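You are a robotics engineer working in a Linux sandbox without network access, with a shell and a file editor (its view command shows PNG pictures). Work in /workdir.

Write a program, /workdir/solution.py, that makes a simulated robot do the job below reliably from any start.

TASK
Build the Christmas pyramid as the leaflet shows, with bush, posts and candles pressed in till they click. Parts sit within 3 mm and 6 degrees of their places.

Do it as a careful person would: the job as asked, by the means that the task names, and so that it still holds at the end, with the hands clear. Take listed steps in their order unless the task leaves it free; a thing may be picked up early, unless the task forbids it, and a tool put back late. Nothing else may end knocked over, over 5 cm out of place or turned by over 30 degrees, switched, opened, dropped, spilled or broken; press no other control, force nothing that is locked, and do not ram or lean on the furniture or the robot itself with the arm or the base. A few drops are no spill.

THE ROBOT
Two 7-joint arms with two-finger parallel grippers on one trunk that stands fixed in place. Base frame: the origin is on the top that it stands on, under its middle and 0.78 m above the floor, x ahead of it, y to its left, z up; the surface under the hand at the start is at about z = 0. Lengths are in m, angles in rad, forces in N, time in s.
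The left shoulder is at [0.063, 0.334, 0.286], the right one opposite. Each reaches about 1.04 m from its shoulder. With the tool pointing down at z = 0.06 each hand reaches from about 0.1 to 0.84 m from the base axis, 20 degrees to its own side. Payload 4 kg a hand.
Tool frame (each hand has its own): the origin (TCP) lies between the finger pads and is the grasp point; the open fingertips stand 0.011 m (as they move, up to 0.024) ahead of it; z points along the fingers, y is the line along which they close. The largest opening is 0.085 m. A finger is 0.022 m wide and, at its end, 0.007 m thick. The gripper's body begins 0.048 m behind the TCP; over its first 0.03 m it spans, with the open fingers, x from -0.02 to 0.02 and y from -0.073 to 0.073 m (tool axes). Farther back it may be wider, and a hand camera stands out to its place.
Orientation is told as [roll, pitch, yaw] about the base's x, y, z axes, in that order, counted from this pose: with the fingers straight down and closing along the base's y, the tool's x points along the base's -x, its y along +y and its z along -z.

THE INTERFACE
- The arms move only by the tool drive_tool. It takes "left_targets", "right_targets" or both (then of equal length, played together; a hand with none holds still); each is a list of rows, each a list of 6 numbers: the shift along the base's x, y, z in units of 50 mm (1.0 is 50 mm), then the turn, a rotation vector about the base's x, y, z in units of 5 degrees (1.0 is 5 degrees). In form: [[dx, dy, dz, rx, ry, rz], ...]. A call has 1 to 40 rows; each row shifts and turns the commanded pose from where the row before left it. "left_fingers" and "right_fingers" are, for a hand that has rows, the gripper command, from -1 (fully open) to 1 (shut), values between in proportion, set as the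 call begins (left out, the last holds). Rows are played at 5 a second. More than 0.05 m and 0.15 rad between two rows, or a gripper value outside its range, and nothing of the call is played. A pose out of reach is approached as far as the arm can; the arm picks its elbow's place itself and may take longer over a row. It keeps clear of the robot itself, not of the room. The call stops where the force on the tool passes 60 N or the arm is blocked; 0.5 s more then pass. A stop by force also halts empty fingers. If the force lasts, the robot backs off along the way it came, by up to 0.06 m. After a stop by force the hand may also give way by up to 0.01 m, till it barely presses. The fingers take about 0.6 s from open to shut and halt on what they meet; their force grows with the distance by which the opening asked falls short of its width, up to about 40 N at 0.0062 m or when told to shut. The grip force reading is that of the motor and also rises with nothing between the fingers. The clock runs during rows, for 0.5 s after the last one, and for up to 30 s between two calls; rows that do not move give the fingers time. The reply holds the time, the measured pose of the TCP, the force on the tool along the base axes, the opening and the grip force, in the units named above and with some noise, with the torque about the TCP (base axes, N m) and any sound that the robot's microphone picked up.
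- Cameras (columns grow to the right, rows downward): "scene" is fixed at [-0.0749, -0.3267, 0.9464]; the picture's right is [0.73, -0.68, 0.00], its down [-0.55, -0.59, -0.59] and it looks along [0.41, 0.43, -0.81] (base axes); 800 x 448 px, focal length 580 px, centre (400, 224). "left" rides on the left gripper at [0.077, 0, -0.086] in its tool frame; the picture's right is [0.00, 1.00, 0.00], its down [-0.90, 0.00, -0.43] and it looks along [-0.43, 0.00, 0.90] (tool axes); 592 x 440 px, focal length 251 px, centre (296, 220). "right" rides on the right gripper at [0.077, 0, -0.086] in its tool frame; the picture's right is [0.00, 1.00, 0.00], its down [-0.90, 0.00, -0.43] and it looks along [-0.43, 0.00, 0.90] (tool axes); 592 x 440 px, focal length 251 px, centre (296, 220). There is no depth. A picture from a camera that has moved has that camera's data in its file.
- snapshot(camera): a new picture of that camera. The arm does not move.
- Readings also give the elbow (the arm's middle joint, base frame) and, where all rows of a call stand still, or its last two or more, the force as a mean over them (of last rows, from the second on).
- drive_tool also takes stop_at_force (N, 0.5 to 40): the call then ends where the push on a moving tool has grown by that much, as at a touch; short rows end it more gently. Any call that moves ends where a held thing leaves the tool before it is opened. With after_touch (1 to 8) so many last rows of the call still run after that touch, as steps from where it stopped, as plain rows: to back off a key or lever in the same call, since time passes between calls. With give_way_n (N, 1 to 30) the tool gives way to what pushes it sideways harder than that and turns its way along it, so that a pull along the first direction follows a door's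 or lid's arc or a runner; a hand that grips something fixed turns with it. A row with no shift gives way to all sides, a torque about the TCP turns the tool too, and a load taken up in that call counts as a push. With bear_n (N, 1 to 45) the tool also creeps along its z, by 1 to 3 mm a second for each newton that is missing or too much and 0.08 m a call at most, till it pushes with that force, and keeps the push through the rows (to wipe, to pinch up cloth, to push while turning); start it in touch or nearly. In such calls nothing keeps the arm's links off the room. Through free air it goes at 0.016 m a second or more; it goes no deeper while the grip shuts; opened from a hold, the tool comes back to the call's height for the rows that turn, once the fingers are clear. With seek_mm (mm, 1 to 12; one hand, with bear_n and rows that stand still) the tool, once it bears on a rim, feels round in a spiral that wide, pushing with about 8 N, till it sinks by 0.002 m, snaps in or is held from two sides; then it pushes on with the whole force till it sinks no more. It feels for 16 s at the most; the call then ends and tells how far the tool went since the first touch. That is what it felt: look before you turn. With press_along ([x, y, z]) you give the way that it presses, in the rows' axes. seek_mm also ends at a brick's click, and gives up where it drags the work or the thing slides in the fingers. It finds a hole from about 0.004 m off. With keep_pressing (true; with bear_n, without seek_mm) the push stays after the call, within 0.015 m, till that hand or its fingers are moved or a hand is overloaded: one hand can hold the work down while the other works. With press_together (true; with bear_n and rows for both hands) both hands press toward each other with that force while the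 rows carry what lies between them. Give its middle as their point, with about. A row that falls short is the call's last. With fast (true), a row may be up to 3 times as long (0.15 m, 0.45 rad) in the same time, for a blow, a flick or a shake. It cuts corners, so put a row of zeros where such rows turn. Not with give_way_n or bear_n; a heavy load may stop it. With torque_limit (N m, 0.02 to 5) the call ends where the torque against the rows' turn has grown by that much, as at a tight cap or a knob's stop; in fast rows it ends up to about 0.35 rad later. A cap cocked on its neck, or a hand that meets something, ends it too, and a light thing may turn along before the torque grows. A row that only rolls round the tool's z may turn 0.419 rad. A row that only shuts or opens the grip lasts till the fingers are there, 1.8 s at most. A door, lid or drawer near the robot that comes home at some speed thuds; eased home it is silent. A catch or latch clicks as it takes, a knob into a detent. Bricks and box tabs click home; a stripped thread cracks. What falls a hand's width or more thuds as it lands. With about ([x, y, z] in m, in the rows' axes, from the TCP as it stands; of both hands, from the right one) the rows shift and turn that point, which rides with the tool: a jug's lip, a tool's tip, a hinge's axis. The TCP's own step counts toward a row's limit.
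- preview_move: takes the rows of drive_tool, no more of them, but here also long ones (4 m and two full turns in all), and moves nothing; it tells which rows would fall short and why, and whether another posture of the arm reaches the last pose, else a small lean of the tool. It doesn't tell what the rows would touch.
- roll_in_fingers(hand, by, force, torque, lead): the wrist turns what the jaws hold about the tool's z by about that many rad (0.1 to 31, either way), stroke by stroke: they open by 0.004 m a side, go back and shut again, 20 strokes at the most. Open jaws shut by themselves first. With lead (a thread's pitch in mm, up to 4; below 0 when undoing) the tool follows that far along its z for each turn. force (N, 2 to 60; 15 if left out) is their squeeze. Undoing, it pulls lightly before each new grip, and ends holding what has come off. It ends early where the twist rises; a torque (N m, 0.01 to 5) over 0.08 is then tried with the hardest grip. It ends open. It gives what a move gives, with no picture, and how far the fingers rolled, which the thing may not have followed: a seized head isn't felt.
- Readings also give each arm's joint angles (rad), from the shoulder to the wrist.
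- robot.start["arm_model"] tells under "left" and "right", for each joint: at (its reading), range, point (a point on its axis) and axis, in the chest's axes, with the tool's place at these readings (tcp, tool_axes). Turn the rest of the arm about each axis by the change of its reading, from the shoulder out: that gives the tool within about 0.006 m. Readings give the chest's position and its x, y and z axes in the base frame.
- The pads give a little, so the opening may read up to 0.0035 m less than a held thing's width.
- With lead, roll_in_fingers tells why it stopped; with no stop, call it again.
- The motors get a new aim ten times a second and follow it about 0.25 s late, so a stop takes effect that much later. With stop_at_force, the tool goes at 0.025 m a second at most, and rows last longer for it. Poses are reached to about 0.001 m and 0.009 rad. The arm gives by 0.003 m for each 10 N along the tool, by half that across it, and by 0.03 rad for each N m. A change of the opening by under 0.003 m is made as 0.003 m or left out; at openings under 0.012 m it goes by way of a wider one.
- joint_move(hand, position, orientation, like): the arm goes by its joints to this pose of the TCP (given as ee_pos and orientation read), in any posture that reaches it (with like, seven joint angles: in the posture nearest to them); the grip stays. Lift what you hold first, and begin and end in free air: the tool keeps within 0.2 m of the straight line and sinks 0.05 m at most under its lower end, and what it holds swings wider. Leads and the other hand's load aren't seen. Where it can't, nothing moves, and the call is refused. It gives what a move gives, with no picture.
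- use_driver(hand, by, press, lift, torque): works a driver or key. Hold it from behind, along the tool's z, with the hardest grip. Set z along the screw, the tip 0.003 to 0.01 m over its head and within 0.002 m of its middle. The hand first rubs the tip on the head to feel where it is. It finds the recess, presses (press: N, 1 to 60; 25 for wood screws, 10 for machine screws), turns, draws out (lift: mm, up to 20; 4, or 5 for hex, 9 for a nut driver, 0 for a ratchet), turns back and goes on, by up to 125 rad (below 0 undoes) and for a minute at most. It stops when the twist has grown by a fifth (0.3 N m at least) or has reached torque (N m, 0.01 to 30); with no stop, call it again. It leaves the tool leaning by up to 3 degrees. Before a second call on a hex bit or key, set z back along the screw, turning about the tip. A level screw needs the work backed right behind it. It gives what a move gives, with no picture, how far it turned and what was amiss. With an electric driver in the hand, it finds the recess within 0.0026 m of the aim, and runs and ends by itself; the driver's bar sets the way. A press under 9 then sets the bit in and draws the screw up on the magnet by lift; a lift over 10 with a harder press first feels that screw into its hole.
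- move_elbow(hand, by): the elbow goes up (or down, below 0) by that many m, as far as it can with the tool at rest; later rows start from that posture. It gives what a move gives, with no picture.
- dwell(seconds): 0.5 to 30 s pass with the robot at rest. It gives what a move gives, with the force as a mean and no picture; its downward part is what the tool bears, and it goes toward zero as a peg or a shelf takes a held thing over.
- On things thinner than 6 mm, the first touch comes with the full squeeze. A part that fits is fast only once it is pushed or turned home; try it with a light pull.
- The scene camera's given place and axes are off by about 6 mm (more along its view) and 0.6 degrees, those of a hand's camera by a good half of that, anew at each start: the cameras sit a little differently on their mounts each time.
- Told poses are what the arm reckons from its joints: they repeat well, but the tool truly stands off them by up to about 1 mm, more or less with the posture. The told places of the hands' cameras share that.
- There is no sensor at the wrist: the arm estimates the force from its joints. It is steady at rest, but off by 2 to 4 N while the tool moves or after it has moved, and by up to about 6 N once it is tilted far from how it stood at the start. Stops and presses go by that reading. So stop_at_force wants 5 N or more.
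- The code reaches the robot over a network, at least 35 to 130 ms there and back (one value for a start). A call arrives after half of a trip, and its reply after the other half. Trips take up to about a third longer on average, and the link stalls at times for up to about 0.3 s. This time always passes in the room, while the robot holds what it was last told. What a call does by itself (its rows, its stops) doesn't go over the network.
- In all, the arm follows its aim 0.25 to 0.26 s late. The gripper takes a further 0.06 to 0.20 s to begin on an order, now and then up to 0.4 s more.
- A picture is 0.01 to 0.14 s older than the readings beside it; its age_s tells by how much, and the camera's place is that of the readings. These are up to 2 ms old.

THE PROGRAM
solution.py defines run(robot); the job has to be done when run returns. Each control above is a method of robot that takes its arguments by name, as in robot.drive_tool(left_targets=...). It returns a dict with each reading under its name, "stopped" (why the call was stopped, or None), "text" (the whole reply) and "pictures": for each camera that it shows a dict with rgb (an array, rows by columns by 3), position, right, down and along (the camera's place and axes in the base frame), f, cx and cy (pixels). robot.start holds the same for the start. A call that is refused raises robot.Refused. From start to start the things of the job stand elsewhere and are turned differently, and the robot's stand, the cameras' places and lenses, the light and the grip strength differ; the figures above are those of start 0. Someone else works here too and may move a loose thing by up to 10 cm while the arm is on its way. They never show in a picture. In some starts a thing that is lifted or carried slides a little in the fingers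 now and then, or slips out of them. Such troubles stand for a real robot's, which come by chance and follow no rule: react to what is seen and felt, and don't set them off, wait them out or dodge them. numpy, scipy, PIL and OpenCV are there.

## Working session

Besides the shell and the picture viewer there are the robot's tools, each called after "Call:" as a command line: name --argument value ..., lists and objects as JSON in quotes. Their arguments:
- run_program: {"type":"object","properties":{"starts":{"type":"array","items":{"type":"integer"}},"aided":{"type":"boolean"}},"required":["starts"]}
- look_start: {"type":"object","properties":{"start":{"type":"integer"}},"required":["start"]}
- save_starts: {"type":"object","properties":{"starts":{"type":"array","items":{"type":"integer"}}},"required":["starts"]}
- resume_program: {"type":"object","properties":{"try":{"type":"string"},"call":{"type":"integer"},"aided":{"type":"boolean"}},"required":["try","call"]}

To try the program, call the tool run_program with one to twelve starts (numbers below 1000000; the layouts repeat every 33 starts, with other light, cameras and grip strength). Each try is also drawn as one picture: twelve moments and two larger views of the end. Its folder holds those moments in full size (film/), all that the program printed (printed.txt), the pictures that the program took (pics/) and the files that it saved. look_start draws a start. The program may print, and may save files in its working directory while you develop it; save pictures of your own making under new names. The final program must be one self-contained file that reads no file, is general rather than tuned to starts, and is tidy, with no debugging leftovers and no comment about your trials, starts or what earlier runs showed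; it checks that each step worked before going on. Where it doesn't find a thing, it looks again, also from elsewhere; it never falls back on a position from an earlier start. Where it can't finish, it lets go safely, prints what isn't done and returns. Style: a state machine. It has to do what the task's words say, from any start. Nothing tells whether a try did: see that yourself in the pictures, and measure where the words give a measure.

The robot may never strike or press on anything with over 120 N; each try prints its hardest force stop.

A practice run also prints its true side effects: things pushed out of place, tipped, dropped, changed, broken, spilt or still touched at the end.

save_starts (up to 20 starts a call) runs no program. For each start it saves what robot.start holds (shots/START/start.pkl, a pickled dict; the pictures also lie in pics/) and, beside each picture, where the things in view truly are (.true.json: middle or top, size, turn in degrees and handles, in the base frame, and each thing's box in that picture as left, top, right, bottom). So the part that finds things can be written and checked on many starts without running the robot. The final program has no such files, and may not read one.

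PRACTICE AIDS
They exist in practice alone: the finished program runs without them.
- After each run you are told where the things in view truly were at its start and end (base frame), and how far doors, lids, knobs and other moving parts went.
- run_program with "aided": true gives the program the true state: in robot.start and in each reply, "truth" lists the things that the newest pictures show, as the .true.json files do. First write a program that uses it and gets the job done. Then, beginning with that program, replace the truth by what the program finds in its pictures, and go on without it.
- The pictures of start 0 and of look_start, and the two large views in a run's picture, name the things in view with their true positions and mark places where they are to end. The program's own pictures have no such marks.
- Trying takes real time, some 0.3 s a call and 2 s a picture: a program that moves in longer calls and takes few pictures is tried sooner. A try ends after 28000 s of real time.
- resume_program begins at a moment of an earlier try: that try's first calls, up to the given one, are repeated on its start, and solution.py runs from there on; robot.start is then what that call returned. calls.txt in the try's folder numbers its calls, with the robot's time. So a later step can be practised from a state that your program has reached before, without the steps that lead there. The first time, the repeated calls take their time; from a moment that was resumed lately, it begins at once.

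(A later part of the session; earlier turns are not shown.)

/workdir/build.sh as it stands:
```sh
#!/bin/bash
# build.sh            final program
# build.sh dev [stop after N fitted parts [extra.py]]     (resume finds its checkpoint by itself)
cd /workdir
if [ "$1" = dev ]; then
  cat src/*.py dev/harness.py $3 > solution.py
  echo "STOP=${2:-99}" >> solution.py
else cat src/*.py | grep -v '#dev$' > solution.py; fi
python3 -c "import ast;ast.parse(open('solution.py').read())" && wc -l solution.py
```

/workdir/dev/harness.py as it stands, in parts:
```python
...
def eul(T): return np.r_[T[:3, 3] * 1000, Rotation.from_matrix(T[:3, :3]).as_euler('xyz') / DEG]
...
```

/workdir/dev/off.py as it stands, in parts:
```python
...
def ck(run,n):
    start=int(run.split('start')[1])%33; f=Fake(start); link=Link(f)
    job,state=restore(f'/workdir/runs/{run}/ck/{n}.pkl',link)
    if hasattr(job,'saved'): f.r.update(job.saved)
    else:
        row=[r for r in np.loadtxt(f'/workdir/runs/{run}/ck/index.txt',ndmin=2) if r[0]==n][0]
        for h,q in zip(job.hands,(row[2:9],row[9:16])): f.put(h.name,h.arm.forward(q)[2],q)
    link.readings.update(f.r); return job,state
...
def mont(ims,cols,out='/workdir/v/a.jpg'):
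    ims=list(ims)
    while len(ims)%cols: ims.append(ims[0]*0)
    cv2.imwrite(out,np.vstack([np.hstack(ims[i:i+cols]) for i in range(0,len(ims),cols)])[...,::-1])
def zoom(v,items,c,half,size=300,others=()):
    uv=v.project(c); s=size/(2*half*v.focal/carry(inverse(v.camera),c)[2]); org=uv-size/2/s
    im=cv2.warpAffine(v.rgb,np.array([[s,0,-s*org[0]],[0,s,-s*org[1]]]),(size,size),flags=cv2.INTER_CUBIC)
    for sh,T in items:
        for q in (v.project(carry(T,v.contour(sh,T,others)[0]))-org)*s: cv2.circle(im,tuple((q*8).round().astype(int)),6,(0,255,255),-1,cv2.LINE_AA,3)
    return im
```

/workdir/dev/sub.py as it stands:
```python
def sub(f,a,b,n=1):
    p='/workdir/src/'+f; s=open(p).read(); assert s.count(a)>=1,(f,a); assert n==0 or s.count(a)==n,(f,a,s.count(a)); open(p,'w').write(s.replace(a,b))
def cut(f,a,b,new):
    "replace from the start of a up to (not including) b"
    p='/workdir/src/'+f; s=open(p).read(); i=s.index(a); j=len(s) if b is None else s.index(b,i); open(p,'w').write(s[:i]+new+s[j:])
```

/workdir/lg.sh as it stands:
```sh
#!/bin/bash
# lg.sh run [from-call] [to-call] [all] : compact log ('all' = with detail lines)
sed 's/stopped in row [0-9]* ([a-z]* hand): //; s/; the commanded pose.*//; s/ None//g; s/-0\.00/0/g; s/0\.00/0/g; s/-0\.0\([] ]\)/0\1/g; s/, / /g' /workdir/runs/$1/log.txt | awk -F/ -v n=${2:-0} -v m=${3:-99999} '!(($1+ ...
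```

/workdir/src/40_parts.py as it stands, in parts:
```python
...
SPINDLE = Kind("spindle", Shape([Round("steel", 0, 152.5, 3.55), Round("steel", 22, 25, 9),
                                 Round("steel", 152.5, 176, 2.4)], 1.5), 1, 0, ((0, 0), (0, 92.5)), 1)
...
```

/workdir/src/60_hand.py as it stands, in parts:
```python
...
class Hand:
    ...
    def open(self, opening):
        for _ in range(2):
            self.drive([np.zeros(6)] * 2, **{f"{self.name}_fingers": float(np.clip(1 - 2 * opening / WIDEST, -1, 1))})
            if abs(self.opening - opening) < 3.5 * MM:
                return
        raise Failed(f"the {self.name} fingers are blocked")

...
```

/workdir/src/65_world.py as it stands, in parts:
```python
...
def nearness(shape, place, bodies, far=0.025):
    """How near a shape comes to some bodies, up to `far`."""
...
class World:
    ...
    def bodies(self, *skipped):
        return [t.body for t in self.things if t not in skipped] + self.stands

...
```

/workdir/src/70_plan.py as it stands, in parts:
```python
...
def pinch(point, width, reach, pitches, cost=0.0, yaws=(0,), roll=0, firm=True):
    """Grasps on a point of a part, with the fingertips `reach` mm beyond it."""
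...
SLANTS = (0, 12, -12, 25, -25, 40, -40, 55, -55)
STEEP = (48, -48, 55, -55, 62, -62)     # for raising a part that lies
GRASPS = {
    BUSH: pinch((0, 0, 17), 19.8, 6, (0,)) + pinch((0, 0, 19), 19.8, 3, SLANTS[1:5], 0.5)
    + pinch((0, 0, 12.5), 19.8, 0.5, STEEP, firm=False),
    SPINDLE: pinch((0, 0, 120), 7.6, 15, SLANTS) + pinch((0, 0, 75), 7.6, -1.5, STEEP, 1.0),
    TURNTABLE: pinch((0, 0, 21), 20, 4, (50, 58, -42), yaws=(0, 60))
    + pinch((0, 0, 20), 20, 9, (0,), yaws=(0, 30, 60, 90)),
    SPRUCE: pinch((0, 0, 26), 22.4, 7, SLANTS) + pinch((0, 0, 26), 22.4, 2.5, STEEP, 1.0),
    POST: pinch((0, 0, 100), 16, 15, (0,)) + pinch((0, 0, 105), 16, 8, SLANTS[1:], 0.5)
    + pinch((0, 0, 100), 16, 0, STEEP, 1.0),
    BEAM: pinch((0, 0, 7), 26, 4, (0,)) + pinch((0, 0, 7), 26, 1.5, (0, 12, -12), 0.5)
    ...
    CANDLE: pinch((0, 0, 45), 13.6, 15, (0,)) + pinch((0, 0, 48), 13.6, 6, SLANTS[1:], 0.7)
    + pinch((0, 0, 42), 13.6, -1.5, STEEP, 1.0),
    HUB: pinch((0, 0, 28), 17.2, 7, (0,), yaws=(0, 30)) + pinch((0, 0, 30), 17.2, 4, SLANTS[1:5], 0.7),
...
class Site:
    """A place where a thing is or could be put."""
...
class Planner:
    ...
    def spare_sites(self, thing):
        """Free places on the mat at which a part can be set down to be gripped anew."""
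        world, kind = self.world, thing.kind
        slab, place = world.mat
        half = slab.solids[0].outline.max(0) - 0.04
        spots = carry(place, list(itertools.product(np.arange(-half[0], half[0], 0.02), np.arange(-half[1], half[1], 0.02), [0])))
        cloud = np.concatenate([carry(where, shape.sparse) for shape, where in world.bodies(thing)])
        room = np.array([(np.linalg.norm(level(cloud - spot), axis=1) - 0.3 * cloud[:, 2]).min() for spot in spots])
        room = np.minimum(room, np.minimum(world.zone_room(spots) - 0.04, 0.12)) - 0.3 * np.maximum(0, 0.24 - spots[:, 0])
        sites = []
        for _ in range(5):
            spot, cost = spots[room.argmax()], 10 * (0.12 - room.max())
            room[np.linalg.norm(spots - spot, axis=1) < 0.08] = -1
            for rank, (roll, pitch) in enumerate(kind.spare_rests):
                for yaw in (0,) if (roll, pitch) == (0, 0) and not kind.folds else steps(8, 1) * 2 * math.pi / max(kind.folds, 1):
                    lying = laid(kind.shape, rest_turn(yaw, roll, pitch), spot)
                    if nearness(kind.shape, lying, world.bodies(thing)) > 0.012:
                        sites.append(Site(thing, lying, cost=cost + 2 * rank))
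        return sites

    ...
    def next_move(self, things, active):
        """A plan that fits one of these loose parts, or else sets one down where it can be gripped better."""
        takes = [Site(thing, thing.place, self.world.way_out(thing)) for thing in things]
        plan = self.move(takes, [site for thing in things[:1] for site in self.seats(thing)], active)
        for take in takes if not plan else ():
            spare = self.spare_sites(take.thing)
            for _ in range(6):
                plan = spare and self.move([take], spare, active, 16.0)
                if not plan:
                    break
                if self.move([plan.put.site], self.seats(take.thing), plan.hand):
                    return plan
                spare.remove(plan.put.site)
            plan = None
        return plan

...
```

```bash
cd /workdir; python3 - <<'E'
exec(open('dev/sub.py').read())
sub('70_plan.py','''STEEP = (48, -48, 55, -55, 62, -62)     # for raising a part that lies
''','''STEEP = (48, -48, 55, -55, 62, -62)     # for raising a part that lies
ACROSS = (90, -90, 75, -75, 110, -110)  # for moving it as it lies
''')
sub('70_plan.py','''    + pinch((0, 0, 12.5), 19.8, 0.5, STEEP, firm=False),
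    SPINDLE: pinch((0, 0, 120), 7.6, 15, SLANTS) + pinch((0, 0, 75), 7.6, -1.5, STEEP, 1.0),''','''    + pinch((0, 0, 12.5), 19.8, 0.5, STEEP, firm=False) + pinch((0, 0, 11.5), 19.8, 4, ACROSS, firm=False),
    SPINDLE: pinch((0, 0, 120), 7.6, 15, SLANTS) + pinch((0, 0, 75), 7.6, -1.5, STEEP, 1.0)
    + pinch((0, 0, 70), 7.6, 4, ACROSS[:2], firm=False),''')
sub('70_plan.py','''pinch((0, 0, 26), 22.4, 2.5, STEEP, 1.0),''','''pinch((0, 0, 26), 22.4, 2.5, STEEP, 1.0)
    + pinch((0, 0, 21), 24, 5, ACROSS, firm=False),''')
sub('70_plan.py','''    + pinch((0, 0, 100), 16, 0, STEEP, 1.0),''','''    + pinch((0, 0, 100), 16, 0, STEEP, 1.0) + pinch((0, 0, 72), 15, 4, ACROSS[:4], firm=False),''')
sub('70_plan.py','''    + pinch((0, 0, 42), 13.6, -1.5, STEEP, 1.0),''','''    + pinch((0, 0, 42), 13.6, -1.5, STEEP, 1.0) + pinch((0, 0, 33), 13.6, 4, ACROSS[:2], firm=False),''')
sub('70_plan.py','''                    if nearness(kind.shape, lying, world.bodies(thing)) > 0.012:
                        sites.append(Site(thing, lying, cost=cost + 2 * rank))''','''                    if nearness(kind.shape, lying, world.bodies(thing)) > 0.012:
                        sites.append(Site(thing, lying, cost=cost + 2 * rank + 2 * max(0.0, lying[0, 2])))''')
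sub('70_plan.py','for _ in range(6):\n                plan = spare','for _ in range(10):\n                plan = spare')
E
./build.sh dev;  (timeout 550 python3 dev/dry.py 5 > v/dry5.txt 2>&1 &  (timeout 250 python3 dev/dry.py 18 > v/dry18.txt 2>&1;  timeout 250 python3 dev/dry.py 25 > v/dry25.txt 2>&1); wait); tail -n 30 v/dry5.txt v/dry18.txt v/dry25.txt
```

```text
2416 solution.py
==> v/dry5.txt <==
23 PLAN spruce right seat None cost 0.14 2.47 grasp (18 0 26 0 75 0) take (554 -193 30 0 -22 180) 40 put (204 -157 39 0 -22 -68) 40
26 no side view the right hand has no clear way
42 no side view the right hand has no clear way
the pyramid is built
sim 854 cpu 45 calls 482

==> v/dry18.txt <==
9 detour 0.02 (420 -200 380 0 0 180)
17 no side view the left hand has no clear way
17 no side view the left hand has no clear way
17 UNWATCHED 0.80
37 no side view the right hand has no clear way
44 FLATTEN right (157 247 50 0 20 22) [133.3 170.9 3.2 -46.6 4.6 75.0] 
52 detour 0.02 (420 -200 380 0 0 180)
the pyramid is built
sim 823 cpu 54 calls 477

==> v/dry25.txt <==
16 no side view the left hand has no clear way
16 no side view the left hand has no clear way
16 UNWATCHED 0.80
36 UNWATCHED 0.80
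43 FLATTEN right (317 337 52 0 20 -67) [289.6 410.5 3.2 -47.5 3.4 -65.9] 
52 no side view the right hand has no clear way
53 PLAN vane left seat None cost 0.48 0.51 grasp (43 -9 35 -32 -21 -167) take (184 218 40 0 -21 167) 44 put (203 -332 39 2 -36 -159) 44
the pyramid is built
sim 899 cpu 54 calls 496
```

```bash
cd /workdir; mkdir -p data/src_v3; cp src/*.py data/src_v3/; df -h /workdir | tail -1; du -sh runs
```

```text
/dev/vda        252G  3.0G   79G   4% /
1.4G	runs
```

Call:
run_program --starts '[0,2,5,7,12,18,22,25]' --aided true

```text
start 0: the program ran to its end; ended at 1159 s after 741 calls; force stops 0; side effects: none; picture: runs/019_start0/film.png
truly, at the start (base frame, m): pyramid foot middle [0.36, 0.12, 0.025], turned -90.0 degrees; steel spindle middle [0.47, -0.13, 0.097], turned -90.0 degrees; white turntable middle [0.497, -0.24, 0.023], turned -69.0 degrees; turned spruce middle [0.402, -0.032, 0.038], turned -90.0 degrees; turned spruce middle [0.425, -0.076, 0.038], turned 155.0 degrees; turned spruce middle [0.188, -0.123, 0.038], turned 102.0 degrees; cross beam middle [0.126, 0.129, 0.011], turned -68.0 degrees; red hub middle [0.455, 0.27, 0.027], turned -90.0 degrees; wooden vane middle [0.185, 0.574, 0.007], turned -102.0 degrees; wooden vane middle [0.173, 0.445, 0.012], turned -80.0 degrees; wooden vane middle [0.253, 0.35, 0.022], turned -90.0 degrees; wooden vane middle [0.521, 0.521, 0.007], turned -117.0 degrees; wooden vane middle [0.413, 0.416, 0.022], turned -90.0 degrees; wooden vane middle [0.413, 0.35, 0.022], turned -90.0 degrees; brass bush middle [0.306, 0.279, 0.021], turned -42.0 degrees; turned post middle [0.47, -0.01, 0.083], turned -90.0 degrees
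truly, at the end (base frame, m): pyramid foot middle [0.36, 0.12, 0.025], turned -90.0 degrees; steel spindle middle [0.36, 0.12, 0.12], turned -75.0 degrees; white turntable middle [0.36, 0.12, 0.071], turned 31.0 degrees; turned spruce middle [0.379, 0.09, 0.092], turned 91.0 degrees; turned spruce middle [0.378, 0.151, 0.092], turned -2.0 degrees; turned spruce middle [0.324, 0.12, 0.092], turned 163.0 degrees; cross beam middle [0.361, 0.12, 0.167], turned -90.0 degrees; red hub middle [0.36, 0.121, 0.202], turned -149.0 degrees; wooden vane middle [0.328, 0.061, 0.201], turned 151.0 degrees; wooden vane middle [0.393, 0.18, 0.201], turned -29.0 degrees; wooden vane middle [0.428, 0.123, 0.202], turned -89.0 degrees; wooden vane middle [0.292, 0.119, 0.2], turned 91.0 degrees; wooden vane middle [0.396, 0.063, 0.202], turned -149.0 degrees; wooden vane middle [0.324, 0.178, 0.2], turned 31.0 degrees; turned post middle [0.36, 0.188, 0.103], turned -98.0 degrees; turned post middle [0.36, 0.052, 0.103], turned -104.0 degrees
the pyramid is built
cpu 126 real 2642

start 2: the program ran to its end; ended at 1291 s after 822 calls; force stops 0; side effects: none; picture: runs/019_start2/film.png
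truly, at the start (base frame, m): pyramid foot middle [0.36, -0.08, 0.025], turned -90.0 degrees; steel spindle middle [0.47, -0.33, 0.097], turned -90.0 degrees; white turntable middle [0.253, -0.44, 0.023], turned 178.0 degrees; turned spruce middle [0.402, -0.232, 0.038], turned -90.0 degrees; turned spruce middle [0.402, -0.284, 0.038], turned -90.0 degrees; turned spruce middle [0.402, -0.336, 0.038], turned -90.0 degrees; cross beam middle [0.151, -0.085, 0.014], turned 138.0 degrees; red hub middle [0.401, 0.08, 0.027], turned -98.0 degrees; wooden vane middle [0.233, 0.336, 0.016], turned 148.0 degrees; wooden vane middle [0.253, 0.216, 0.022], turned -90.0 degrees; wooden vane middle [0.253, 0.15, 0.022], turned -90.0 degrees; wooden vane middle [0.332, 0.373, 0.013], turned 159.0 degrees; wooden vane middle [0.413, 0.216, 0.022], turned -90.0 degrees; wooden vane middle [0.413, 0.15, 0.022], turned -90.0 degrees; brass bush middle [0.337, 0.092, 0.021], turned 163.0 degrees; turned post middle [0.47, -0.21, 0.083], turned -90.0 degrees
truly, at the end (base frame, m): pyramid foot middle [0.36, -0.08, 0.025], turned -90.0 degrees; steel spindle middle [0.361, -0.08, 0.12], turned -19.0 degrees; white turntable middle [0.36, -0.079, 0.071], turned 150.0 degrees; turned spruce middle [0.378, -0.048, 0.092], turned 152.0 degrees; turned spruce middle [0.325, -0.08, 0.092], turned -1.0 degrees; turned spruce middle [0.378, -0.11, 0.092], turned 48.0 degrees; cross beam middle [0.36, -0.08, 0.167], turned 90.0 degrees; red hub middle [0.36, -0.08, 0.202], turned -91.0 degrees; wooden vane middle [0.327, -0.02, 0.2], turned 29.0 degrees; wooden vane middle [0.325, -0.138, 0.202], turned 149.0 degrees; wooden vane middle [0.396, -0.022, 0.201], turned -31.0 degrees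; wooden vane middle [0.292, -0.078, 0.201], turned 89.0 degrees; wooden vane middle [0.393, -0.139, 0.202], turned -151.0 degrees; wooden vane middle [0.428, -0.081, 0.202], turned -91.0 degrees; turned post middle [0.36, -0.148, 0.103], turned -139.0 degrees; turned post middle [0.361, -0.012, 0.103], turned -56.0 degrees
the pyramid is built
cpu 137 real 2898

start 5: the program ran to its end; ended at 1198 s after 775 calls; force stops 0; side effects: none; picture: runs/019_start5/film.png
truly, at the start (base frame, m): pyramid foot middle [0.36, 0.12, 0.025], turned -90.0 degrees; steel spindle middle [0.47, -0.13, 0.097], turned -90.0 degrees; white turntable middle [0.195, -0.115, 0.023], turned -35.0 degrees; turned spruce middle [0.402, -0.032, 0.038], turned -90.0 degrees; turned spruce middle [0.402, -0.084, 0.038], turned -90.0 degrees; turned spruce middle [0.554, -0.193, 0.011], turned 83.0 degrees; cross beam middle [0.19, 0.22, 0.015], turned -90.0 degrees; red hub middle [0.455, 0.27, 0.027], turned -90.0 degrees; wooden vane middle [0.186, 0.569, 0.007], turned 136.0 degrees; wooden vane middle [0.253, 0.416, 0.022], turned -90.0 degrees; wooden vane middle [0.253, 0.35, 0.022], turned -90.0 degrees; wooden vane middle [0.517, 0.424, 0.01], turned 9.0 degrees; wooden vane middle [0.413, 0.416, 0.022], turned -90.0 degrees; wooden vane middle [0.413, 0.35, 0.022], turned -90.0 degrees; brass bush middle [0.294, 0.268, 0.021], turned 139.0 degrees; turned post middle [0.47, -0.01, 0.083], turned -90.0 degrees
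truly, at the end (base frame, m): pyramid foot middle [0.36, 0.121, 0.025], turned -90.0 degrees; white turntable middle [0.36, 0.12, 0.071], turned 30.0 degrees; turned spruce middle [0.324, 0.121, 0.092], turned -90.0 degrees; turned spruce middle [0.378, 0.089, 0.092], turned -14.0 degrees; turned spruce middle [0.377, 0.152, 0.092], turned 16.0 degrees; cross beam middle [0.36, 0.121, 0.167], turned -90.0 degrees; red hub middle [0.36, 0.121, 0.202], turned -150.0 degrees; wooden vane middle [0.326, 0.18, 0.2], turned 30.0 degrees; wooden vane middle [0.394, 0.062, 0.202], turned -150.0 degrees; wooden vane middle [0.292, 0.12, 0.201], turned 90.0 degrees; wooden vane middle [0.394, 0.18, 0.201], turned -30.0 degrees; wooden vane middle [0.428, 0.121, 0.202], turned -90.0 degrees; wooden vane middle [0.326, 0.062, 0.202], turned 150.0 degrees; turned post middle [0.36, 0.189, 0.103], turned -76.0 degrees; turned post middle [0.36, 0.053, 0.103], turned -105.0 degrees; pyramid candle middle [0.291, 0.066, 0.065], turned -26.0 degrees
grasp: the fingers missed the turntable
approach: the turntable is not where it was
the pyramid is built
cpu 126 real 2626

start 7: the program ran to its end; ended at 1077 s after 715 calls; force stops 0; side effects: none; picture: runs/019_start7/film.png
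truly, at the start (base frame, m): pyramid foot middle [0.36, -0.08, 0.025], turned -90.0 degrees; steel spindle middle [0.47, -0.33, 0.097], turned -90.0 degrees; white turntable middle [0.442, -0.423, 0.023], turned -90.0 degrees; turned spruce middle [0.402, -0.232, 0.038], turned -90.0 degrees; turned spruce middle [0.421, -0.289, 0.038], turned -91.0 degrees; turned spruce middle [0.22, -0.415, 0.038], turned -128.0 degrees; cross beam middle [0.166, -0.065, 0.015], turned 52.0 degrees; red hub middle [0.455, 0.07, 0.027], turned -90.0 degrees; wooden vane middle [0.253, 0.282, 0.022], turned -90.0 degrees; wooden vane middle [0.253, 0.216, 0.022], turned -90.0 degrees; wooden vane middle [0.253, 0.15, 0.022], turned -90.0 degrees; wooden vane middle [0.413, 0.282, 0.022], turned -90.0 degrees; wooden vane middle [0.252, 0.392, 0.007], turned 48.0 degrees; wooden vane middle [0.413, 0.15, 0.022], turned -90.0 degrees; brass bush middle [0.266, 0.102, 0.021], turned -168.0 degrees; turned post middle [0.47, -0.21, 0.083], turned -90.0 degrees
truly, at the end (base frame, m): pyramid foot middle [0.36, -0.08, 0.025], turned -90.0 degrees; steel spindle middle [0.36, -0.08, 0.12], turned -27.0 degrees; white turntable middle [0.36, -0.079, 0.071], turned 31.0 degrees; turned spruce middle [0.378, -0.11, 0.092], turned 61.0 degrees; turned spruce middle [0.324, -0.08, 0.092], turned -136.0 degrees; turned spruce middle [0.378, -0.048, 0.092], turned -8.0 degrees; cross beam middle [0.361, -0.079, 0.167], turned -90.0 degrees; red hub middle [0.36, -0.079, 0.202], turned -90.0 degrees; wooden vane middle [0.326, -0.021, 0.201], turned 30.0 degrees; wooden vane middle [0.292, -0.08, 0.202], turned 90.0 degrees; wooden vane middle [0.395, -0.138, 0.201], turned -150.0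 degrees; wooden vane middle [0.327, -0.139, 0.202], turned 150.0 degrees; wooden vane middle [0.394, -0.02, 0.2], turned -30.0 degrees; wooden vane middle [0.428, -0.079, 0.2], turned -90.0 degrees; turned post middle [0.36, -0.148, 0.103], turned -85.0 degrees; turned post middle [0.36, -0.012, 0.103], turned -23.0 degrees
the pyramid is built
cpu 122 real 2492

start 12: the program ran to its end; ended at 1215 s after 759 calls; force stops 0; side effects: none; picture: runs/019_start12/film.png
truly, at the start (base frame, m): pyramid foot middle [0.36, -0.08, 0.025], turned -90.0 degrees; steel spindle middle [0.47, -0.33, 0.097], turned -90.0 degrees; white turntable middle [0.226, -0.413, 0.023], turned -100.0 degrees; turned spruce middle [0.402, -0.232, 0.038], turned -90.0 degrees; turned spruce middle [0.402, -0.284, 0.038], turned -90.0 degrees; turned spruce middle [0.429, -0.45, 0.038], turned -75.0 degrees; cross beam middle [0.156, -0.021, 0.015], turned -47.0 degrees; red hub middle [0.455, 0.07, 0.027], turned -90.0 degrees; wooden vane middle [0.236, 0.354, 0.007], turned 90.0 degrees; wooden vane middle [0.253, 0.216, 0.022], turned -90.0 degrees; wooden vane middle [0.253, 0.15, 0.022], turned -90.0 degrees; wooden vane middle [0.394, 0.309, 0.016], turned 113.0 degrees; wooden vane middle [0.413, 0.216, 0.022], turned -90.0 degrees; wooden vane middle [0.413, 0.15, 0.022], turned -90.0 degrees; brass bush middle [0.328, 0.061, 0.021], turned 121.0 degrees; turned post middle [0.47, -0.21, 0.083], turned -90.0 degrees
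truly, at the end (base frame, m): pyramid foot middle [0.389, -0.089, 0.025], turned -90.0 degrees; steel spindle middle [0.389, -0.089, 0.12], turned -60.0 degrees; white turntable middle [0.389, -0.089, 0.071], turned -90.0 degrees; turned spruce middle [0.407, -0.058, 0.092], turned -178.0 degrees; turned spruce middle [0.353, -0.089, 0.092], turned -75.0 degrees; turned spruce middle [0.407, -0.12, 0.092], turned -59.0 degrees; cross beam middle [0.39, -0.09, 0.167], turned 90.0 degrees; red hub middle [0.389, -0.089, 0.202], turned -88.0 degrees; wooden vane middle [0.424, -0.147, 0.201], turned -148.0 degrees; wooden vane middle [0.354, -0.031, 0.202], turned 32.0 degrees; wooden vane middle [0.422, -0.03, 0.201], turned -28.0 degrees; wooden vane middle [0.321, -0.091, 0.201], turned 92.0 degrees; wooden vane middle [0.357, -0.149, 0.201], turned 152.0 degrees; wooden vane middle [0.457, -0.087, 0.201], turned -88.0 degrees; turned post middle [0.389, -0.157, 0.103], turned -72.0 degrees; turned post middle [0.389, -0.021, 0.103], turned -28.0 degrees
align: the vane slipped out
the pyramid is built
cpu 132 real 2713

start 18: the program ran to its end; ended at 582 s after 493 calls; force stops 0; side effects: none; picture: runs/019_start18/film.png
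truly, at the start (base frame, m): pyramid foot middle [0.36, -0.08, 0.025], turned -90.0 degrees; steel spindle middle [0.47, -0.33, 0.097], turned -90.0 degrees; white turntable middle [0.519, -0.425, 0.021], turned 16.0 degrees; turned spruce middle [0.402, -0.232, 0.038], turned -90.0 degrees; turned spruce middle [0.402, -0.284, 0.038], turned -90.0 degrees; turned spruce middle [0.237, -0.357, 0.038], turned 124.0 degrees; cross beam middle [0.15, -0.048, 0.013], turned -80.0 degrees; red hub middle [0.455, 0.07, 0.027], turned -90.0 degrees; wooden vane middle [0.284, 0.364, 0.007], turned -127.0 degrees; wooden vane middle [0.253, 0.216, 0.022], turned -90.0 degrees; wooden vane middle [0.135, 0.221, 0.008], turned -9.0 degrees; wooden vane middle [0.436, 0.396, 0.007], turned 18.0 degrees; wooden vane middle [0.413, 0.216, 0.022], turned -90.0 degrees; wooden vane middle [0.413, 0.15, 0.022], turned -90.0 degrees; brass bush middle [0.265, 0.109, 0.021], turned 10.0 degrees; turned post middle [0.47, -0.21, 0.083], turned -90.0 degrees
truly, at the end (base frame, m): pyramid foot middle [0.36, -0.08, 0.025], turned -90.0 degrees; steel spindle middle [0.36, -0.08, 0.12], turned -86.0 degrees; white turntable middle [0.455, -0.414, 0.023], turned 16.0 degrees; turned spruce middle [0.402, -0.232, 0.038], turned -90.0 degrees; turned spruce middle [0.402, -0.284, 0.038], turned -90.0 degrees; turned spruce middle [0.237, -0.357, 0.038], turned 124.0 degrees; cross beam middle [0.15, -0.048, 0.013], turned -80.0 degrees; red hub middle [0.455, 0.07, 0.027], turned -90.0 degrees; wooden vane middle [0.284, 0.364, 0.007], turned -127.0 degrees; wooden vane middle [0.253, 0.216, 0.022], turned -90.0 degrees; wooden vane middle [0.135, 0.221, 0.008], turned -9.0 degrees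; wooden vane middle [0.436, 0.396, 0.007], turned 18.0 degrees; wooden vane middle [0.413, 0.15, 0.022], turned -90.0 degrees; brass bush middle [0.36, -0.08, 0.041], turned -6.0 degrees; turned post middle [0.47, -0.21, 0.083], turned -90.0 degrees; turned post middle [0.47, -0.27, 0.083], turned -90.0 degrees
align: the right hand has no clear way
align: the right hand has no clear way
align: the right hand has no clear way
align: the right hand has no clear way
set_down: the right hand has no clear way
set_down: the right hand has no clear way
set_down: the right hand has no clear way
set_down: the right hand has no clear way
set_down: the right hand has no clear way
set_down: the right hand has no clear way
set_down: the right hand has no clear way
set_down: the right hand has no clear way
set_down: the right hand has no clear way
set_down: the right hand has no clear way
set_down: the right hand has no clear way
set_down: the right hand has no clear way
set_down: the right hand has no clear way
set_down: the right hand has no clear way
set_down: the right hand has no clear way
set_down: the right hand has no clear way
set_down: the right hand has no clear way
set_down: the right hand has no clear way
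set_down: the right hand has no clear way
set_down: the right hand has no clear way
set_down: the right hand has no clear way
set_down: the right hand has no clear way
set_down: the right hand has no clear way
set_down: the right hand has no clear way
set_down: the right hand has no clear way
set_down: the right hand has no clear way
set_down: the right hand has no clear way
set_down: the right hand has no clear way
set_down: the right hand has no clear way
set_down: the right hand has no clear way
set_down: the right hand has no clear way
set_down: the right hand has no clear way
set_down: the right hand has no clear way
set_down: the right hand has no clear way
set_down: the right hand has no clear way
set_down: the right hand has no clear way
set_down: the right hand has no clear way
set_down: the right hand has no clear way
set_down: the right hand has no clear way
not done: turntable, spruce, spruce, spruce, post, post, beam, candle, candle, candle, candle, hub, vane, vane, vane, vane, vane, vane
cpu 207 real 1453

start 22: the program ran to its end; ended at 653 s after 379 calls; force stops 0; side effects: none; picture: runs/019_start22/film.png
truly, at the start (base frame, m): pyramid foot middle [0.36, 0.02, 0.025], turned -90.0 degrees; steel spindle middle [0.47, -0.23, 0.097], turned -90.0 degrees; white turntable middle [0.508, -0.32, 0.023], turned 95.0 degrees; turned spruce middle [0.402, -0.132, 0.038], turned -90.0 degrees; turned spruce middle [0.402, -0.184, 0.038], turned -90.0 degrees; turned spruce middle [0.293, -0.207, 0.038], turned -46.0 degrees; cross beam middle [0.207, -0.097, 0.015], turned -81.0 degrees; red hub middle [0.455, 0.17, 0.027], turned -90.0 degrees; wooden vane middle [0.212, 0.467, 0.011], turned -174.0 degrees; wooden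 vane middle [0.253, 0.316, 0.022], turned -90.0 degrees; wooden vane middle [0.253, 0.25, 0.022], turned -90.0 degrees; wooden vane middle [0.461, 0.424, 0.011], turned 111.0 degrees; wooden vane middle [0.413, 0.316, 0.022], turned -90.0 degrees; wooden vane middle [0.413, 0.25, 0.022], turned -90.0 degrees; brass bush middle [0.27, 0.175, 0.021], turned -90.0 degrees; turned post middle [0.47, -0.11, 0.083], turned -90.0 degrees
truly, at the end (base frame, m): pyramid foot middle [0.36, 0.021, 0.025], turned -90.0 degrees; steel spindle middle [0.36, 0.021, 0.12], turned -85.0 degrees; white turntable middle [0.36, 0.021, 0.071], turned 151.0 degrees; turned spruce middle [0.324, 0.021, 0.092], turned -89.0 degrees; turned spruce middle [0.378, -0.01, 0.092], turned -12.0 degrees; turned spruce middle [0.377, 0.052, 0.092], turned 45.0 degrees; cross beam middle [0.207, -0.097, 0.015], turned -81.0 degrees; red hub middle [0.455, 0.17, 0.027], turned -90.0 degrees; wooden vane middle [0.212, 0.467, 0.011], turned -174.0 degrees; wooden vane middle [0.253, 0.316, 0.022], turned -90.0 degrees; wooden vane middle [0.253, 0.25, 0.022], turned -90.0 degrees; wooden vane middle [0.461, 0.424, 0.011], turned 111.0 degrees; wooden vane middle [0.413, 0.316, 0.022], turned -90.0 degrees; wooden vane middle [0.413, 0.25, 0.022], turned -90.0 degrees; turned post middle [0.36, 0.089, 0.103], turned -81.0 degrees; turned post middle [0.482, -0.184, 0.081], turned -95.0 degrees
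approach: the post is not where it was
not done: post, beam, candle, candle, candle, candle, hub, vane, vane, vane, vane, vane, vane
cpu 115 real 1457

start 25: the program ran to its end; ended at 1713 s after 1062 calls; force stops 0; side effects: none; picture: runs/019_start25/film.png
truly, at the start (base frame, m): pyramid foot middle [0.36, -0.08, 0.025], turned -90.0 degrees; steel spindle middle [0.47, -0.33, 0.097], turned -90.0 degrees; white turntable middle [0.53, -0.43, 0.02], turned -92.0 degrees; turned spruce middle [0.379, -0.241, 0.038], turned 100.0 degrees; turned spruce middle [0.429, -0.258, 0.038], turned 76.0 degrees; turned spruce middle [0.25, -0.465, 0.038], turned 126.0 degrees; cross beam middle [0.145, -0.034, 0.013], turned 70.0 degrees; red hub middle [0.455, 0.07, 0.027], turned -90.0 degrees; wooden vane middle [0.182, 0.355, 0.011], turned 152.0 degrees; wooden vane middle [0.189, 0.215, 0.018], turned -105.0 degrees; wooden vane middle [0.253, 0.15, 0.022], turned -90.0 degrees; wooden vane middle [0.32, 0.371, 0.008], turned -151.0 degrees; wooden vane middle [0.413, 0.216, 0.022], turned -90.0 degrees; wooden vane middle [0.413, 0.15, 0.022], turned -90.0 degrees; brass bush middle [0.342, 0.07, 0.021], turned -112.0 degrees; turned post middle [0.47, -0.21, 0.083], turned -90.0 degrees
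truly, at the end (base frame, m): pyramid foot middle [0.361, -0.08, 0.025], turned -90.0 degrees; steel spindle middle [0.361, -0.08, 0.12], turned -84.0 degrees; white turntable middle [0.361, -0.079, 0.071], turned 28.0 degrees; turned spruce middle [0.378, -0.111, 0.092], turned 54.0 degrees; turned spruce middle [0.325, -0.078, 0.092], turned 92.0 degrees; turned spruce middle [0.38, -0.049, 0.092], turned 141.0 degrees; cross beam middle [0.361, -0.079, 0.167], turned 90.0 degrees; red hub middle [0.361, -0.08, 0.202], turned -91.0 degrees; wooden vane middle [0.182, 0.355, 0.011], turned 152.0 degrees; wooden vane middle [0.326, -0.138, 0.202], turned 149.0 degrees; wooden vane middle [0.234, 0.131, 0.021], turned -164.0 degrees; wooden vane middle [0.293, -0.079, 0.202], turned 89.0 degrees; wooden vane middle [0.429, -0.08, 0.2], turned -91.0 degrees; wooden vane middle [0.396, -0.021, 0.2], turned -31.0 degrees; turned post middle [0.361, -0.148, 0.103], turned -67.0 degrees; turned post middle [0.361, -0.012, 0.103], turned -44.0 degrees
approach: the post is not where it was
no way to take a beam to its place
no way to take a vane to its place
set_down: the right hand has no clear way
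set_down: the right hand has no clear way
set_down: the right hand has no clear way
set_down: the right hand has no clear way
set_down: the right hand has no clear way
set_down: the right hand has no clear way
set_down: the right hand has no clear way
set_down: the right hand has no clear way
set_down: the right hand has no clear way
set_down: the right hand has no clear way
set_down: the right hand has no clear way
set_down: the right hand has no clear way
set_down: the right hand has no clear way
set_down: the right hand has no clear way
set_down: the right hand has no clear way
set_down: the right hand has no clear way
set_down: the right hand has no clear way
set_down: the right hand has no clear way
set_down: the right hand has no clear way
set_down: the right hand has no clear way
set_down: the right hand has no clear way
set_down: the right hand has no clear way
set_down: the right hand has no clear way
set_down: the right hand has no clear way
set_down: the right hand has no clear way
set_down: the right hand has no clear way
set_down: the right hand has no clear way
set_down: the right hand has no clear way
set_down: the right hand has no clear way
set_down: the right hand has no clear way
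set_down: the right hand has no clear way
set_down: the right hand has no clear way
set_down: the right hand has no clear way
set_down: the right hand has no clear way
set_down: the right hand has no clear way
set_down: the right hand has no clear way
set_down: the right hand has no clear way
set_down: the right hand has no clear way
set_down: the right hand has no clear way
set_down: the right hand has no clear way
set_down: the right hand has no clear way
set_down: the right hand has no clear way
not done: vane, vane
cpu 277 real 3782
```

```bash
cd /workdir; ./lg.sh 019_start18 | grep -v "found\|set_down\|SET_DOWN" | head -60; echo; ./lg.sh 019_start22 | grep -v "found" | tail -32
```

```text
11/24 foot (0.66 0.09)
25/47 calibrated left 7 [2.7 -1.4 7.7 -0.1 -0.4 -0.1] [361.4 -80.3 8.4 0.0 0 -0.2] [0 -0.03 0] 0.73
50/90 calibrated right 7 [3.4 -2.4 -2.0 -0.2 -0.2 -0.1] [360.0 -80.1 9.1 0.0 0 0.0] [-0.05 -0.03 0] 0.71
50/90 PLAN bush right seat 0 cost 0.05 1.75 grasp (0 0 35 0 0 0) take (265 109 43 0 0 -25) 36 put (360 -80 64 0 0 -45) 36
78/154 FITTED bush 0 (truth [-0.21 -0.38 0.98] -6.00 0) askew 0
78/154 PLAN spindle right seat 0 cost 0.06 0.02 grasp (0 0 129 0 0 0) take (470 -330 138 0 0 -49) 24 put (360 -80 161 0 0 -45) 24
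112/199 FITTED spindle 0 (truth [-0.20 -0.04 0.57] -86.00 0) askew 0
112/199 PLAN turntable right seat 0 cost 0.63 2.00 grasp (-7 -12 36 0 -42 60) take (509 -421 43 -2 -34 -12) 36 put (347 -80 92 0 -42 0) 36
114/204 detour 0.02 (420 -200 380 0 0 180)
128/236 detour 0.02 (420 -200 380 0 0 180)
130/239 detour 0.02 (360 -480 380 0 0 180)
132/243 detour 0.02 (420 -200 380 0 0 -106)
134/245 detour 0.02 (360 -480 380 0 0 -106)
136/249 detour 0.02 (420 -200 380 0 0 106)
138/252 detour 0.02 (360 -480 380 0 0 106)
141/256 detour 0.01 (420 -200 380 0 0 180)
141/256 detour 0.01 (360 -480 380 0 0 180)
141/256 detour 0.01 (420 -200 380 0 0 -106)
141/256 detour 0.01 (360 -480 380 0 0 -106)
141/256 detour 0.01 (420 -200 380 0 0 106)
141/256 detour 0.01 (360 -480 380 0 0 106)
141/256 skipped view the right hand has no clear way
141/256 detour 0.02 (420 -200 380 0 0 180)
141/256 detour 0.02 (360 -480 380 0 0 180)
141/256 detour 0.02 (420 -200 380 0 0 -106)
141/256 detour 0.02 (360 -480 380 0 0 -106)
141/256 detour 0.02 (420 -200 380 0 0 106)
141/256 detour 0.02 (360 -480 380 0 0 106)
141/256 detour 0.01 (420 -200 380 0 0 180)
141/256 detour 0.01 (360 -480 380 0 0 180)
141/256 detour 0.01 (420 -200 380 0 0 -106)
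141/256 detour 0.01 (360 -480 380 0 0 -106)
141/256 detour 0.01 (420 -200 380 0 0 106)
141/256 detour 0.01 (360 -480 380 0 0 106)
141/256 skipped view the right hand has no clear way
141/256 detour 0.02 (420 -200 380 0 0 180)
141/256 detour 0.02 (360 -480 380 0 0 180)
141/256 detour 0.02 (420 -200 380 0 0 -106)
141/256 detour 0.02 (360 -480 380 0 0 -106)
141/256 detour 0.02 (420 -200 380 0 0 106)
141/256 detour 0.02 (360 -480 380 0 0 106)
141/256 detour 0.01 (420 -200 380 0 0 180)
141/256 detour 0.01 (360 -480 380 0 0 180)
141/256 detour 0.01 (420 -200 380 0 0 -106)
141/256 detour 0.01 (360 -480 380 0 0 -106)
141/256 detour 0.01 (420 -200 380 0 0 106)
141/256 detour 0.01 (360 -480 380 0 0 106)
141/256 FAILED ALIGN the right hand has no clear way
142/285 REPLAN 0 2.14 (366 -91 92 0 -42 120)
142/285 detour 0.02 (420 -200 380 0 0 180)
142/285 detour 0.02 (360 -480 380 0 0 180)
142/285 detour 0.02 (420 -200 380 0 0 -106)
142/285 detour 0.02 (360 -480 380 0 0 -106)
142/285 detour 0.02 (420 -200 380 0 0 106)
142/285 detour 0.02 (360 -480 380 0 0 106)
142/285 detour 0.01 (420 -200 380 0 0 180)
142/285 detour 0.01 (360 -480 380 0 0 180)
142/285 detour 0.01 (420 -200 380 0 0 -106)
142/285 detour 0.01 (360 -480 380 0 0 -106)
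142/285 detour 0.01 (420 -200 380 0 0 106)

12/24 foot (0.70 0.15)
26/49 calibrated left 7 [-2.41 -0.77 2.18 -0.15 -0.10 -0.12] [360.7 19.4 8.8 0.1 -0.1 0.0] [-0.03 -0.03 0] 0.70
51/90 calibrated right 7 [-1.7 0 -4.5 -0.3 -0.2 -0.1] [360.1 20.0 8.9 0.1 0 -0.1] [-0.04 -0.03 0] 0.72
51/90 PLAN bush right seat 0 cost 0.06 1.75 grasp (0 0 35 0 0 0) take (272 173 46 2 4 -38) 36 put (360 20 64 0 0 -45) 36
77/152   pressed False [0.35 0.60 -1.59]
81/156 FITTED bush 0 (truth [-0.73 0.47 1.14] -92.00 0) askew 0
91/171   top press True [0 0.5 -6.2]
92/172 PLAN spindle right seat 0 cost 0.06 0.01 grasp (0 0 129 0 0 0) take (470 -230 139 0 0 -49) 24 put (360 21 161 0 0 -45) 24
122/209 FITTED spindle 0 (truth [-0.55 -0.46 0.75] -85.00 0) askew 0
122/209 PLAN turntable right seat 0 cost 1.23 1.41 grasp (-7 -12 36 0 -42 60) take (504 -309 46 -9 -36 -49) 36 put (347 20 92 0 -42 0) 36
184/281 FITTED turntable 0 (truth [0.19 -0.16 0.27] 150 0) askew 0
184/281 PLAN spruce right seat 2 cost 0.40 0.73 grasp (-7 0 41 0 -25 0) take (396 -130 50 0 -25 -15) 38 put (317 23 104 0 -25 -15) 38
216/333 FITTED spruce 2 (truth [-1.04 -0.79 0.01] -89.00 1) askew 0
216/333 PLAN spruce right seat 0 cost 0.33 0.98 grasp (4 0 43 0 12 0) take (401 -187 52 0 12 -107) 38 put (381 -12 106 1 11 -30) 38
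221/348 close 0.50 114.00 moved [1.5 1.1 5.2 -0.7 -0.4 0] (truth [-1.0 1.0 -5.3] -90 0)
223/349 close 0.51 209.42 moved [0.44 0.77 0.62 0 0.03 0] (truth [-0.65 0.05 -0.70] -90 0)
245/379 FITTED spruce 0 (truth [-0.50 -0.36 0.44] -12.00 1) askew 0
245/379 PLAN spruce right seat 1 cost 0.44 1.37 grasp (4 0 43 0 12 0) take (297 -207 52 0 12 0) 38 put (378 55 106 0 11 91) 38
252/393 close 0.55 215.00 moved [-0.91 0.44 0.32 0 -0.04 0] (truth [0.16 -0.68 -0.46] -46.00 0)
275/435 FITTED spruce 1 (truth [0.14 0.55 -0.03] 45.00 0) askew 1.51
275/435 PLAN post right seat 0 cost 0.05 0.03 grasp (0 0 109 0 0 0) take (471 -110 118 0 0 81) 32 put (360 88 138 0 0 90) 32
306/476 FITTED post 0 (truth [0.22 0.77 1.13] -81.00 0) askew 0
306/476 PLAN post right seat 1 cost 0.06 0.12 grasp (0 0 109 0 0 0) take (470 -169 118 0 0 56) 32 put (359 -48 138 0 0 150) 32
311/484 close 0.14 135.37 moved [3.8 -1.4 -0.3 -2.0 -2.2 -0.1] (truth [-109.8 256.8 20.9] -81.00 0)
311/484 FAILED APPROACH the post is not where it was
357/602 seat? spruce 1 True 0.51 157.84 [-0.07 -0.57 -0.26 0.39 -0.62 0] (truth [-0.76 1.51 -1.06] 45.00 0)
```

View /workdir/runs/019_start0/film.png

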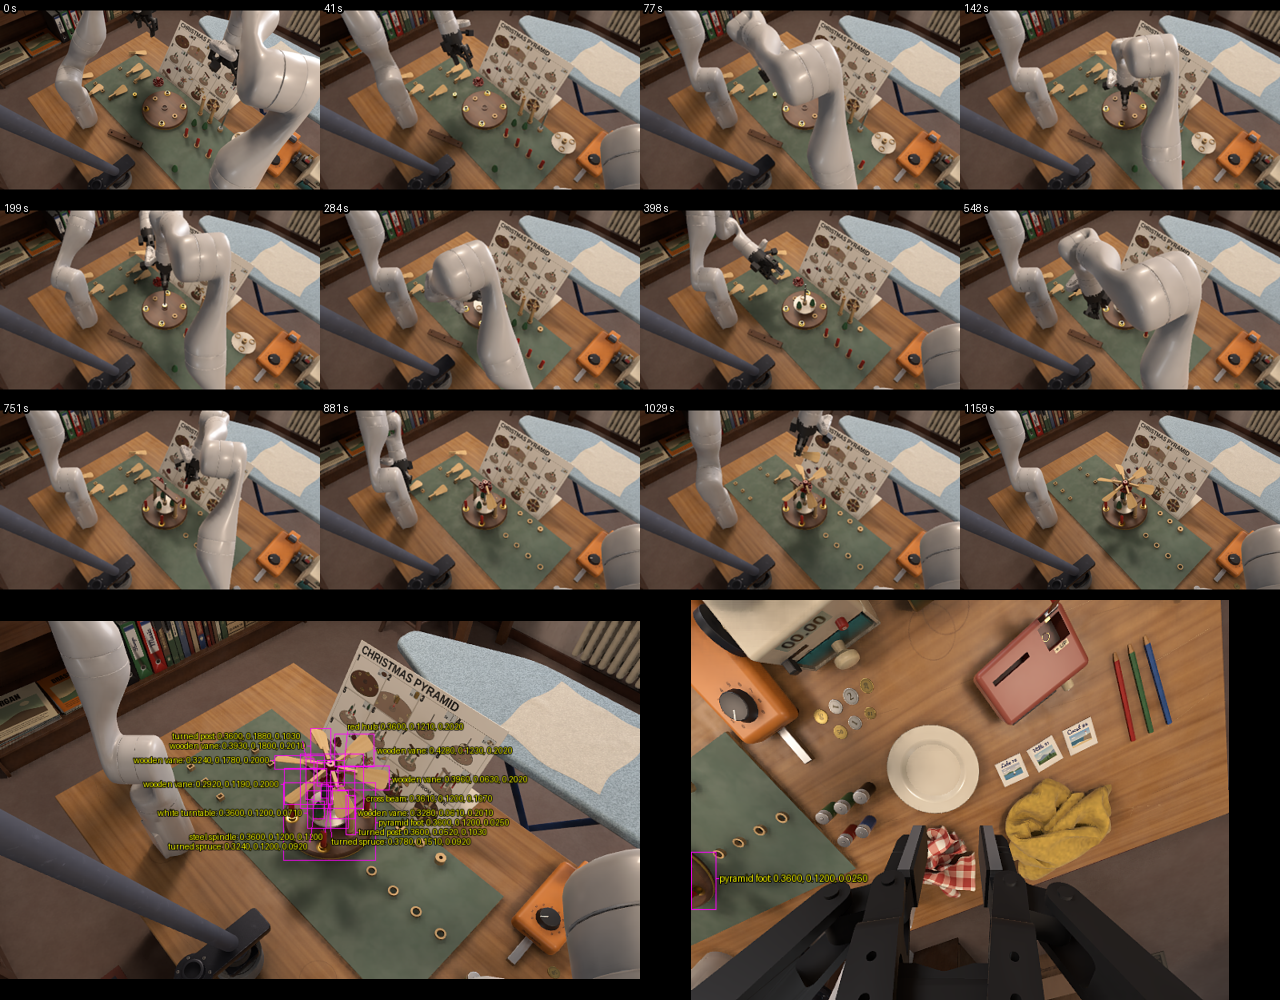

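```bash
cd /workdir; W=200 ./lg.sh 019_start22 306 400 all | grep -v "seat?\|~--" | head -50; ls runs/019_start22/o | awk -F_ '$1>=306' | head -20 | tr '\n' ' '; ls runs/019_start22/pics | tail -5; cat m.py
```

```text
306/476 ~register 0.63 296.18 [0.98 -0.46 -0.25 0 0 0]
306/476 FITTED post 0 (truth [0.22 0.77 1.13] -81.00 0) askew 0
306/476 ~cost 0.18 0.06 0.12
306/476 PLAN post right seat 1 cost 0.06 0.12 grasp (0 0 109 0 0 0) take (470 -169 118 0 0 56) 32 put (359 -48 138 0 0 150) 32
311/484 close 0.14 135.37 moved [3.8 -1.4 -0.3 -2.0 -2.2 -0.1] (truth [-109.8 256.8 20.9] -81.00 0)
311/484 FAILED APPROACH the post is not where it was
319/503 ~foot 0.72 1021.44 [360.6 20.2 9.0 0 0 -0.1]
319/503 ~turntable 0.67 622.21 [360.8 20.3 58.1 -0.2 0.6 -59.2] (truth [-0.91 0.85 -1.07] 151.00 0)
319/503 found post (0.29 0.21) ((493 -186 9 4 0 0))
319/503 found post (0.35 0.27) ((492 -196 7 0 0 0))
327/532 ~foot 0.69 623.45 [360.6 20.2 9.0 0 0 -0.1]
327/532 ~turntable 0.65 377.00 [360.4 20.2 57.7 0.1 0.7 -59.2] (truth [-0.44 0.98 -0.67] 151.00 0)
327/532 found post (0.18 0.14) ((493 -196 7 0 0 -3))
327/532 found post (0.24 0.21) ((513 -356 21 -165 84 -75))
348/566 ~foot 0.67 2094.12 [360.7 20.4 9.0 0 0 -0.1]
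348/566 ~turntable 0.70 1148.15 [360.7 20.6 57.9 -0.3 0.2 -59.3] (truth [-0.83 0.41 -0.86] 151.00 0)
348/566 found post (0.28 0.28) ((498 -204 9 -3 -3 -16))
348/566 found post (0.34 0.27) ((498 -205 9 -3 -3 -19))
357/602 ~foot 0.69 602.28 [360.7 20.1 8.9 0 0 -0.1]
357/602 ~turntable 0.63 370.81 [360.8 19.6 58.1 0 0.7 -59.3] (truth [-0.86 1.60 -1.10] 151.00 0)
357/602 found post (0.18) ((497 -192 9 2 -2 -9))
357/602 found post (0.27 0.21) ((513 -181 5 -7 83 -97))
378/640 ~foot 0.67 2105.09 [360.7 20.4 8.9 -0.1 0 0]
378/640 ~turntable 0.65 1084.75 [360.6 20.4 57.7 -0.8 0.0 -58.9] (truth [-0.81 0.50 -0.71] 151.00 0)
378/640 found post (0.20 0.20) ((493 -196 8 0 0 5))
378/640 found post (0.34 0.29) ((480 -182 9 6 6 -6))
0306_038_seat.jpg 0311_039_close.jpg 0319_040_seat.jpg 0319_041_seat.jpg 0319_042_seat.jpg 0319_043_seat.jpg 0319_044_seat.jpg 0327_045_seat.jpg 0327_046_seat.jpg 0327_047_seat.jpg 0327_048_seat.jpg 0327_049_seat.jpg 0348_050_seat.jpg 0348_051_seat.jpg 0348_052_seat.jpg 0348_053_seat.jpg 0348_054_seat.jpg 0357_055_seat.jpg 0357_056_seat.jpg 0357_057_seat.jpg 418_left.png
420_left.json
420_left.png
422_left.json
422_left.png
import sys,cv2,numpy as np
# m.py cols size files... -> v/a.jpg (square tiles)
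cols,size=int(sys.argv[1]),int(sys.argv[2]); ims=[cv2.resize(cv2.imread(f),(size,size),interpolation=cv2.INTER_AREA) for f in sys.argv[3:]]
while len(ims)%cols: ims.append(ims[0]*0)
cv2.imwrite('/workdir/v/a.jpg',np.vstack([np.hstack(ims[i:i+cols]) for i in range(0,len(ims),cols)]))
```

```bash
cd /workdir; cat > v/t1.py <<'E'
exec(open('/workdir/dev/off.py').read())
job,st=ck('019_start22',319)
w=job.world
c=np.array([.482,-.184,.07])
mont([zoom(v,[],c,.11,400) for v in job.views],4)
print([eul(p).round() for s,p in w.stands])
E
python3 v/t1.py
```

```text
[array([ 471., -110.,    9.,    0.,   -0.,    6.]), array([ 471., -170.,    9.,    0.,   -0.,    9.]), array([ 470., -230.,   10.,    0.,   -0.,   -4.]), array([ 335., -339.,    8.,    0.,    0.,   -4.]), array([ 335., -275.,    9.,   -0.,    0.,   -4.]), array([ 336., -145.,    9.,    0.,    0.,    3.]), array([ 336., -210.,    9.,   -0.,    0.,   -3.])]
```

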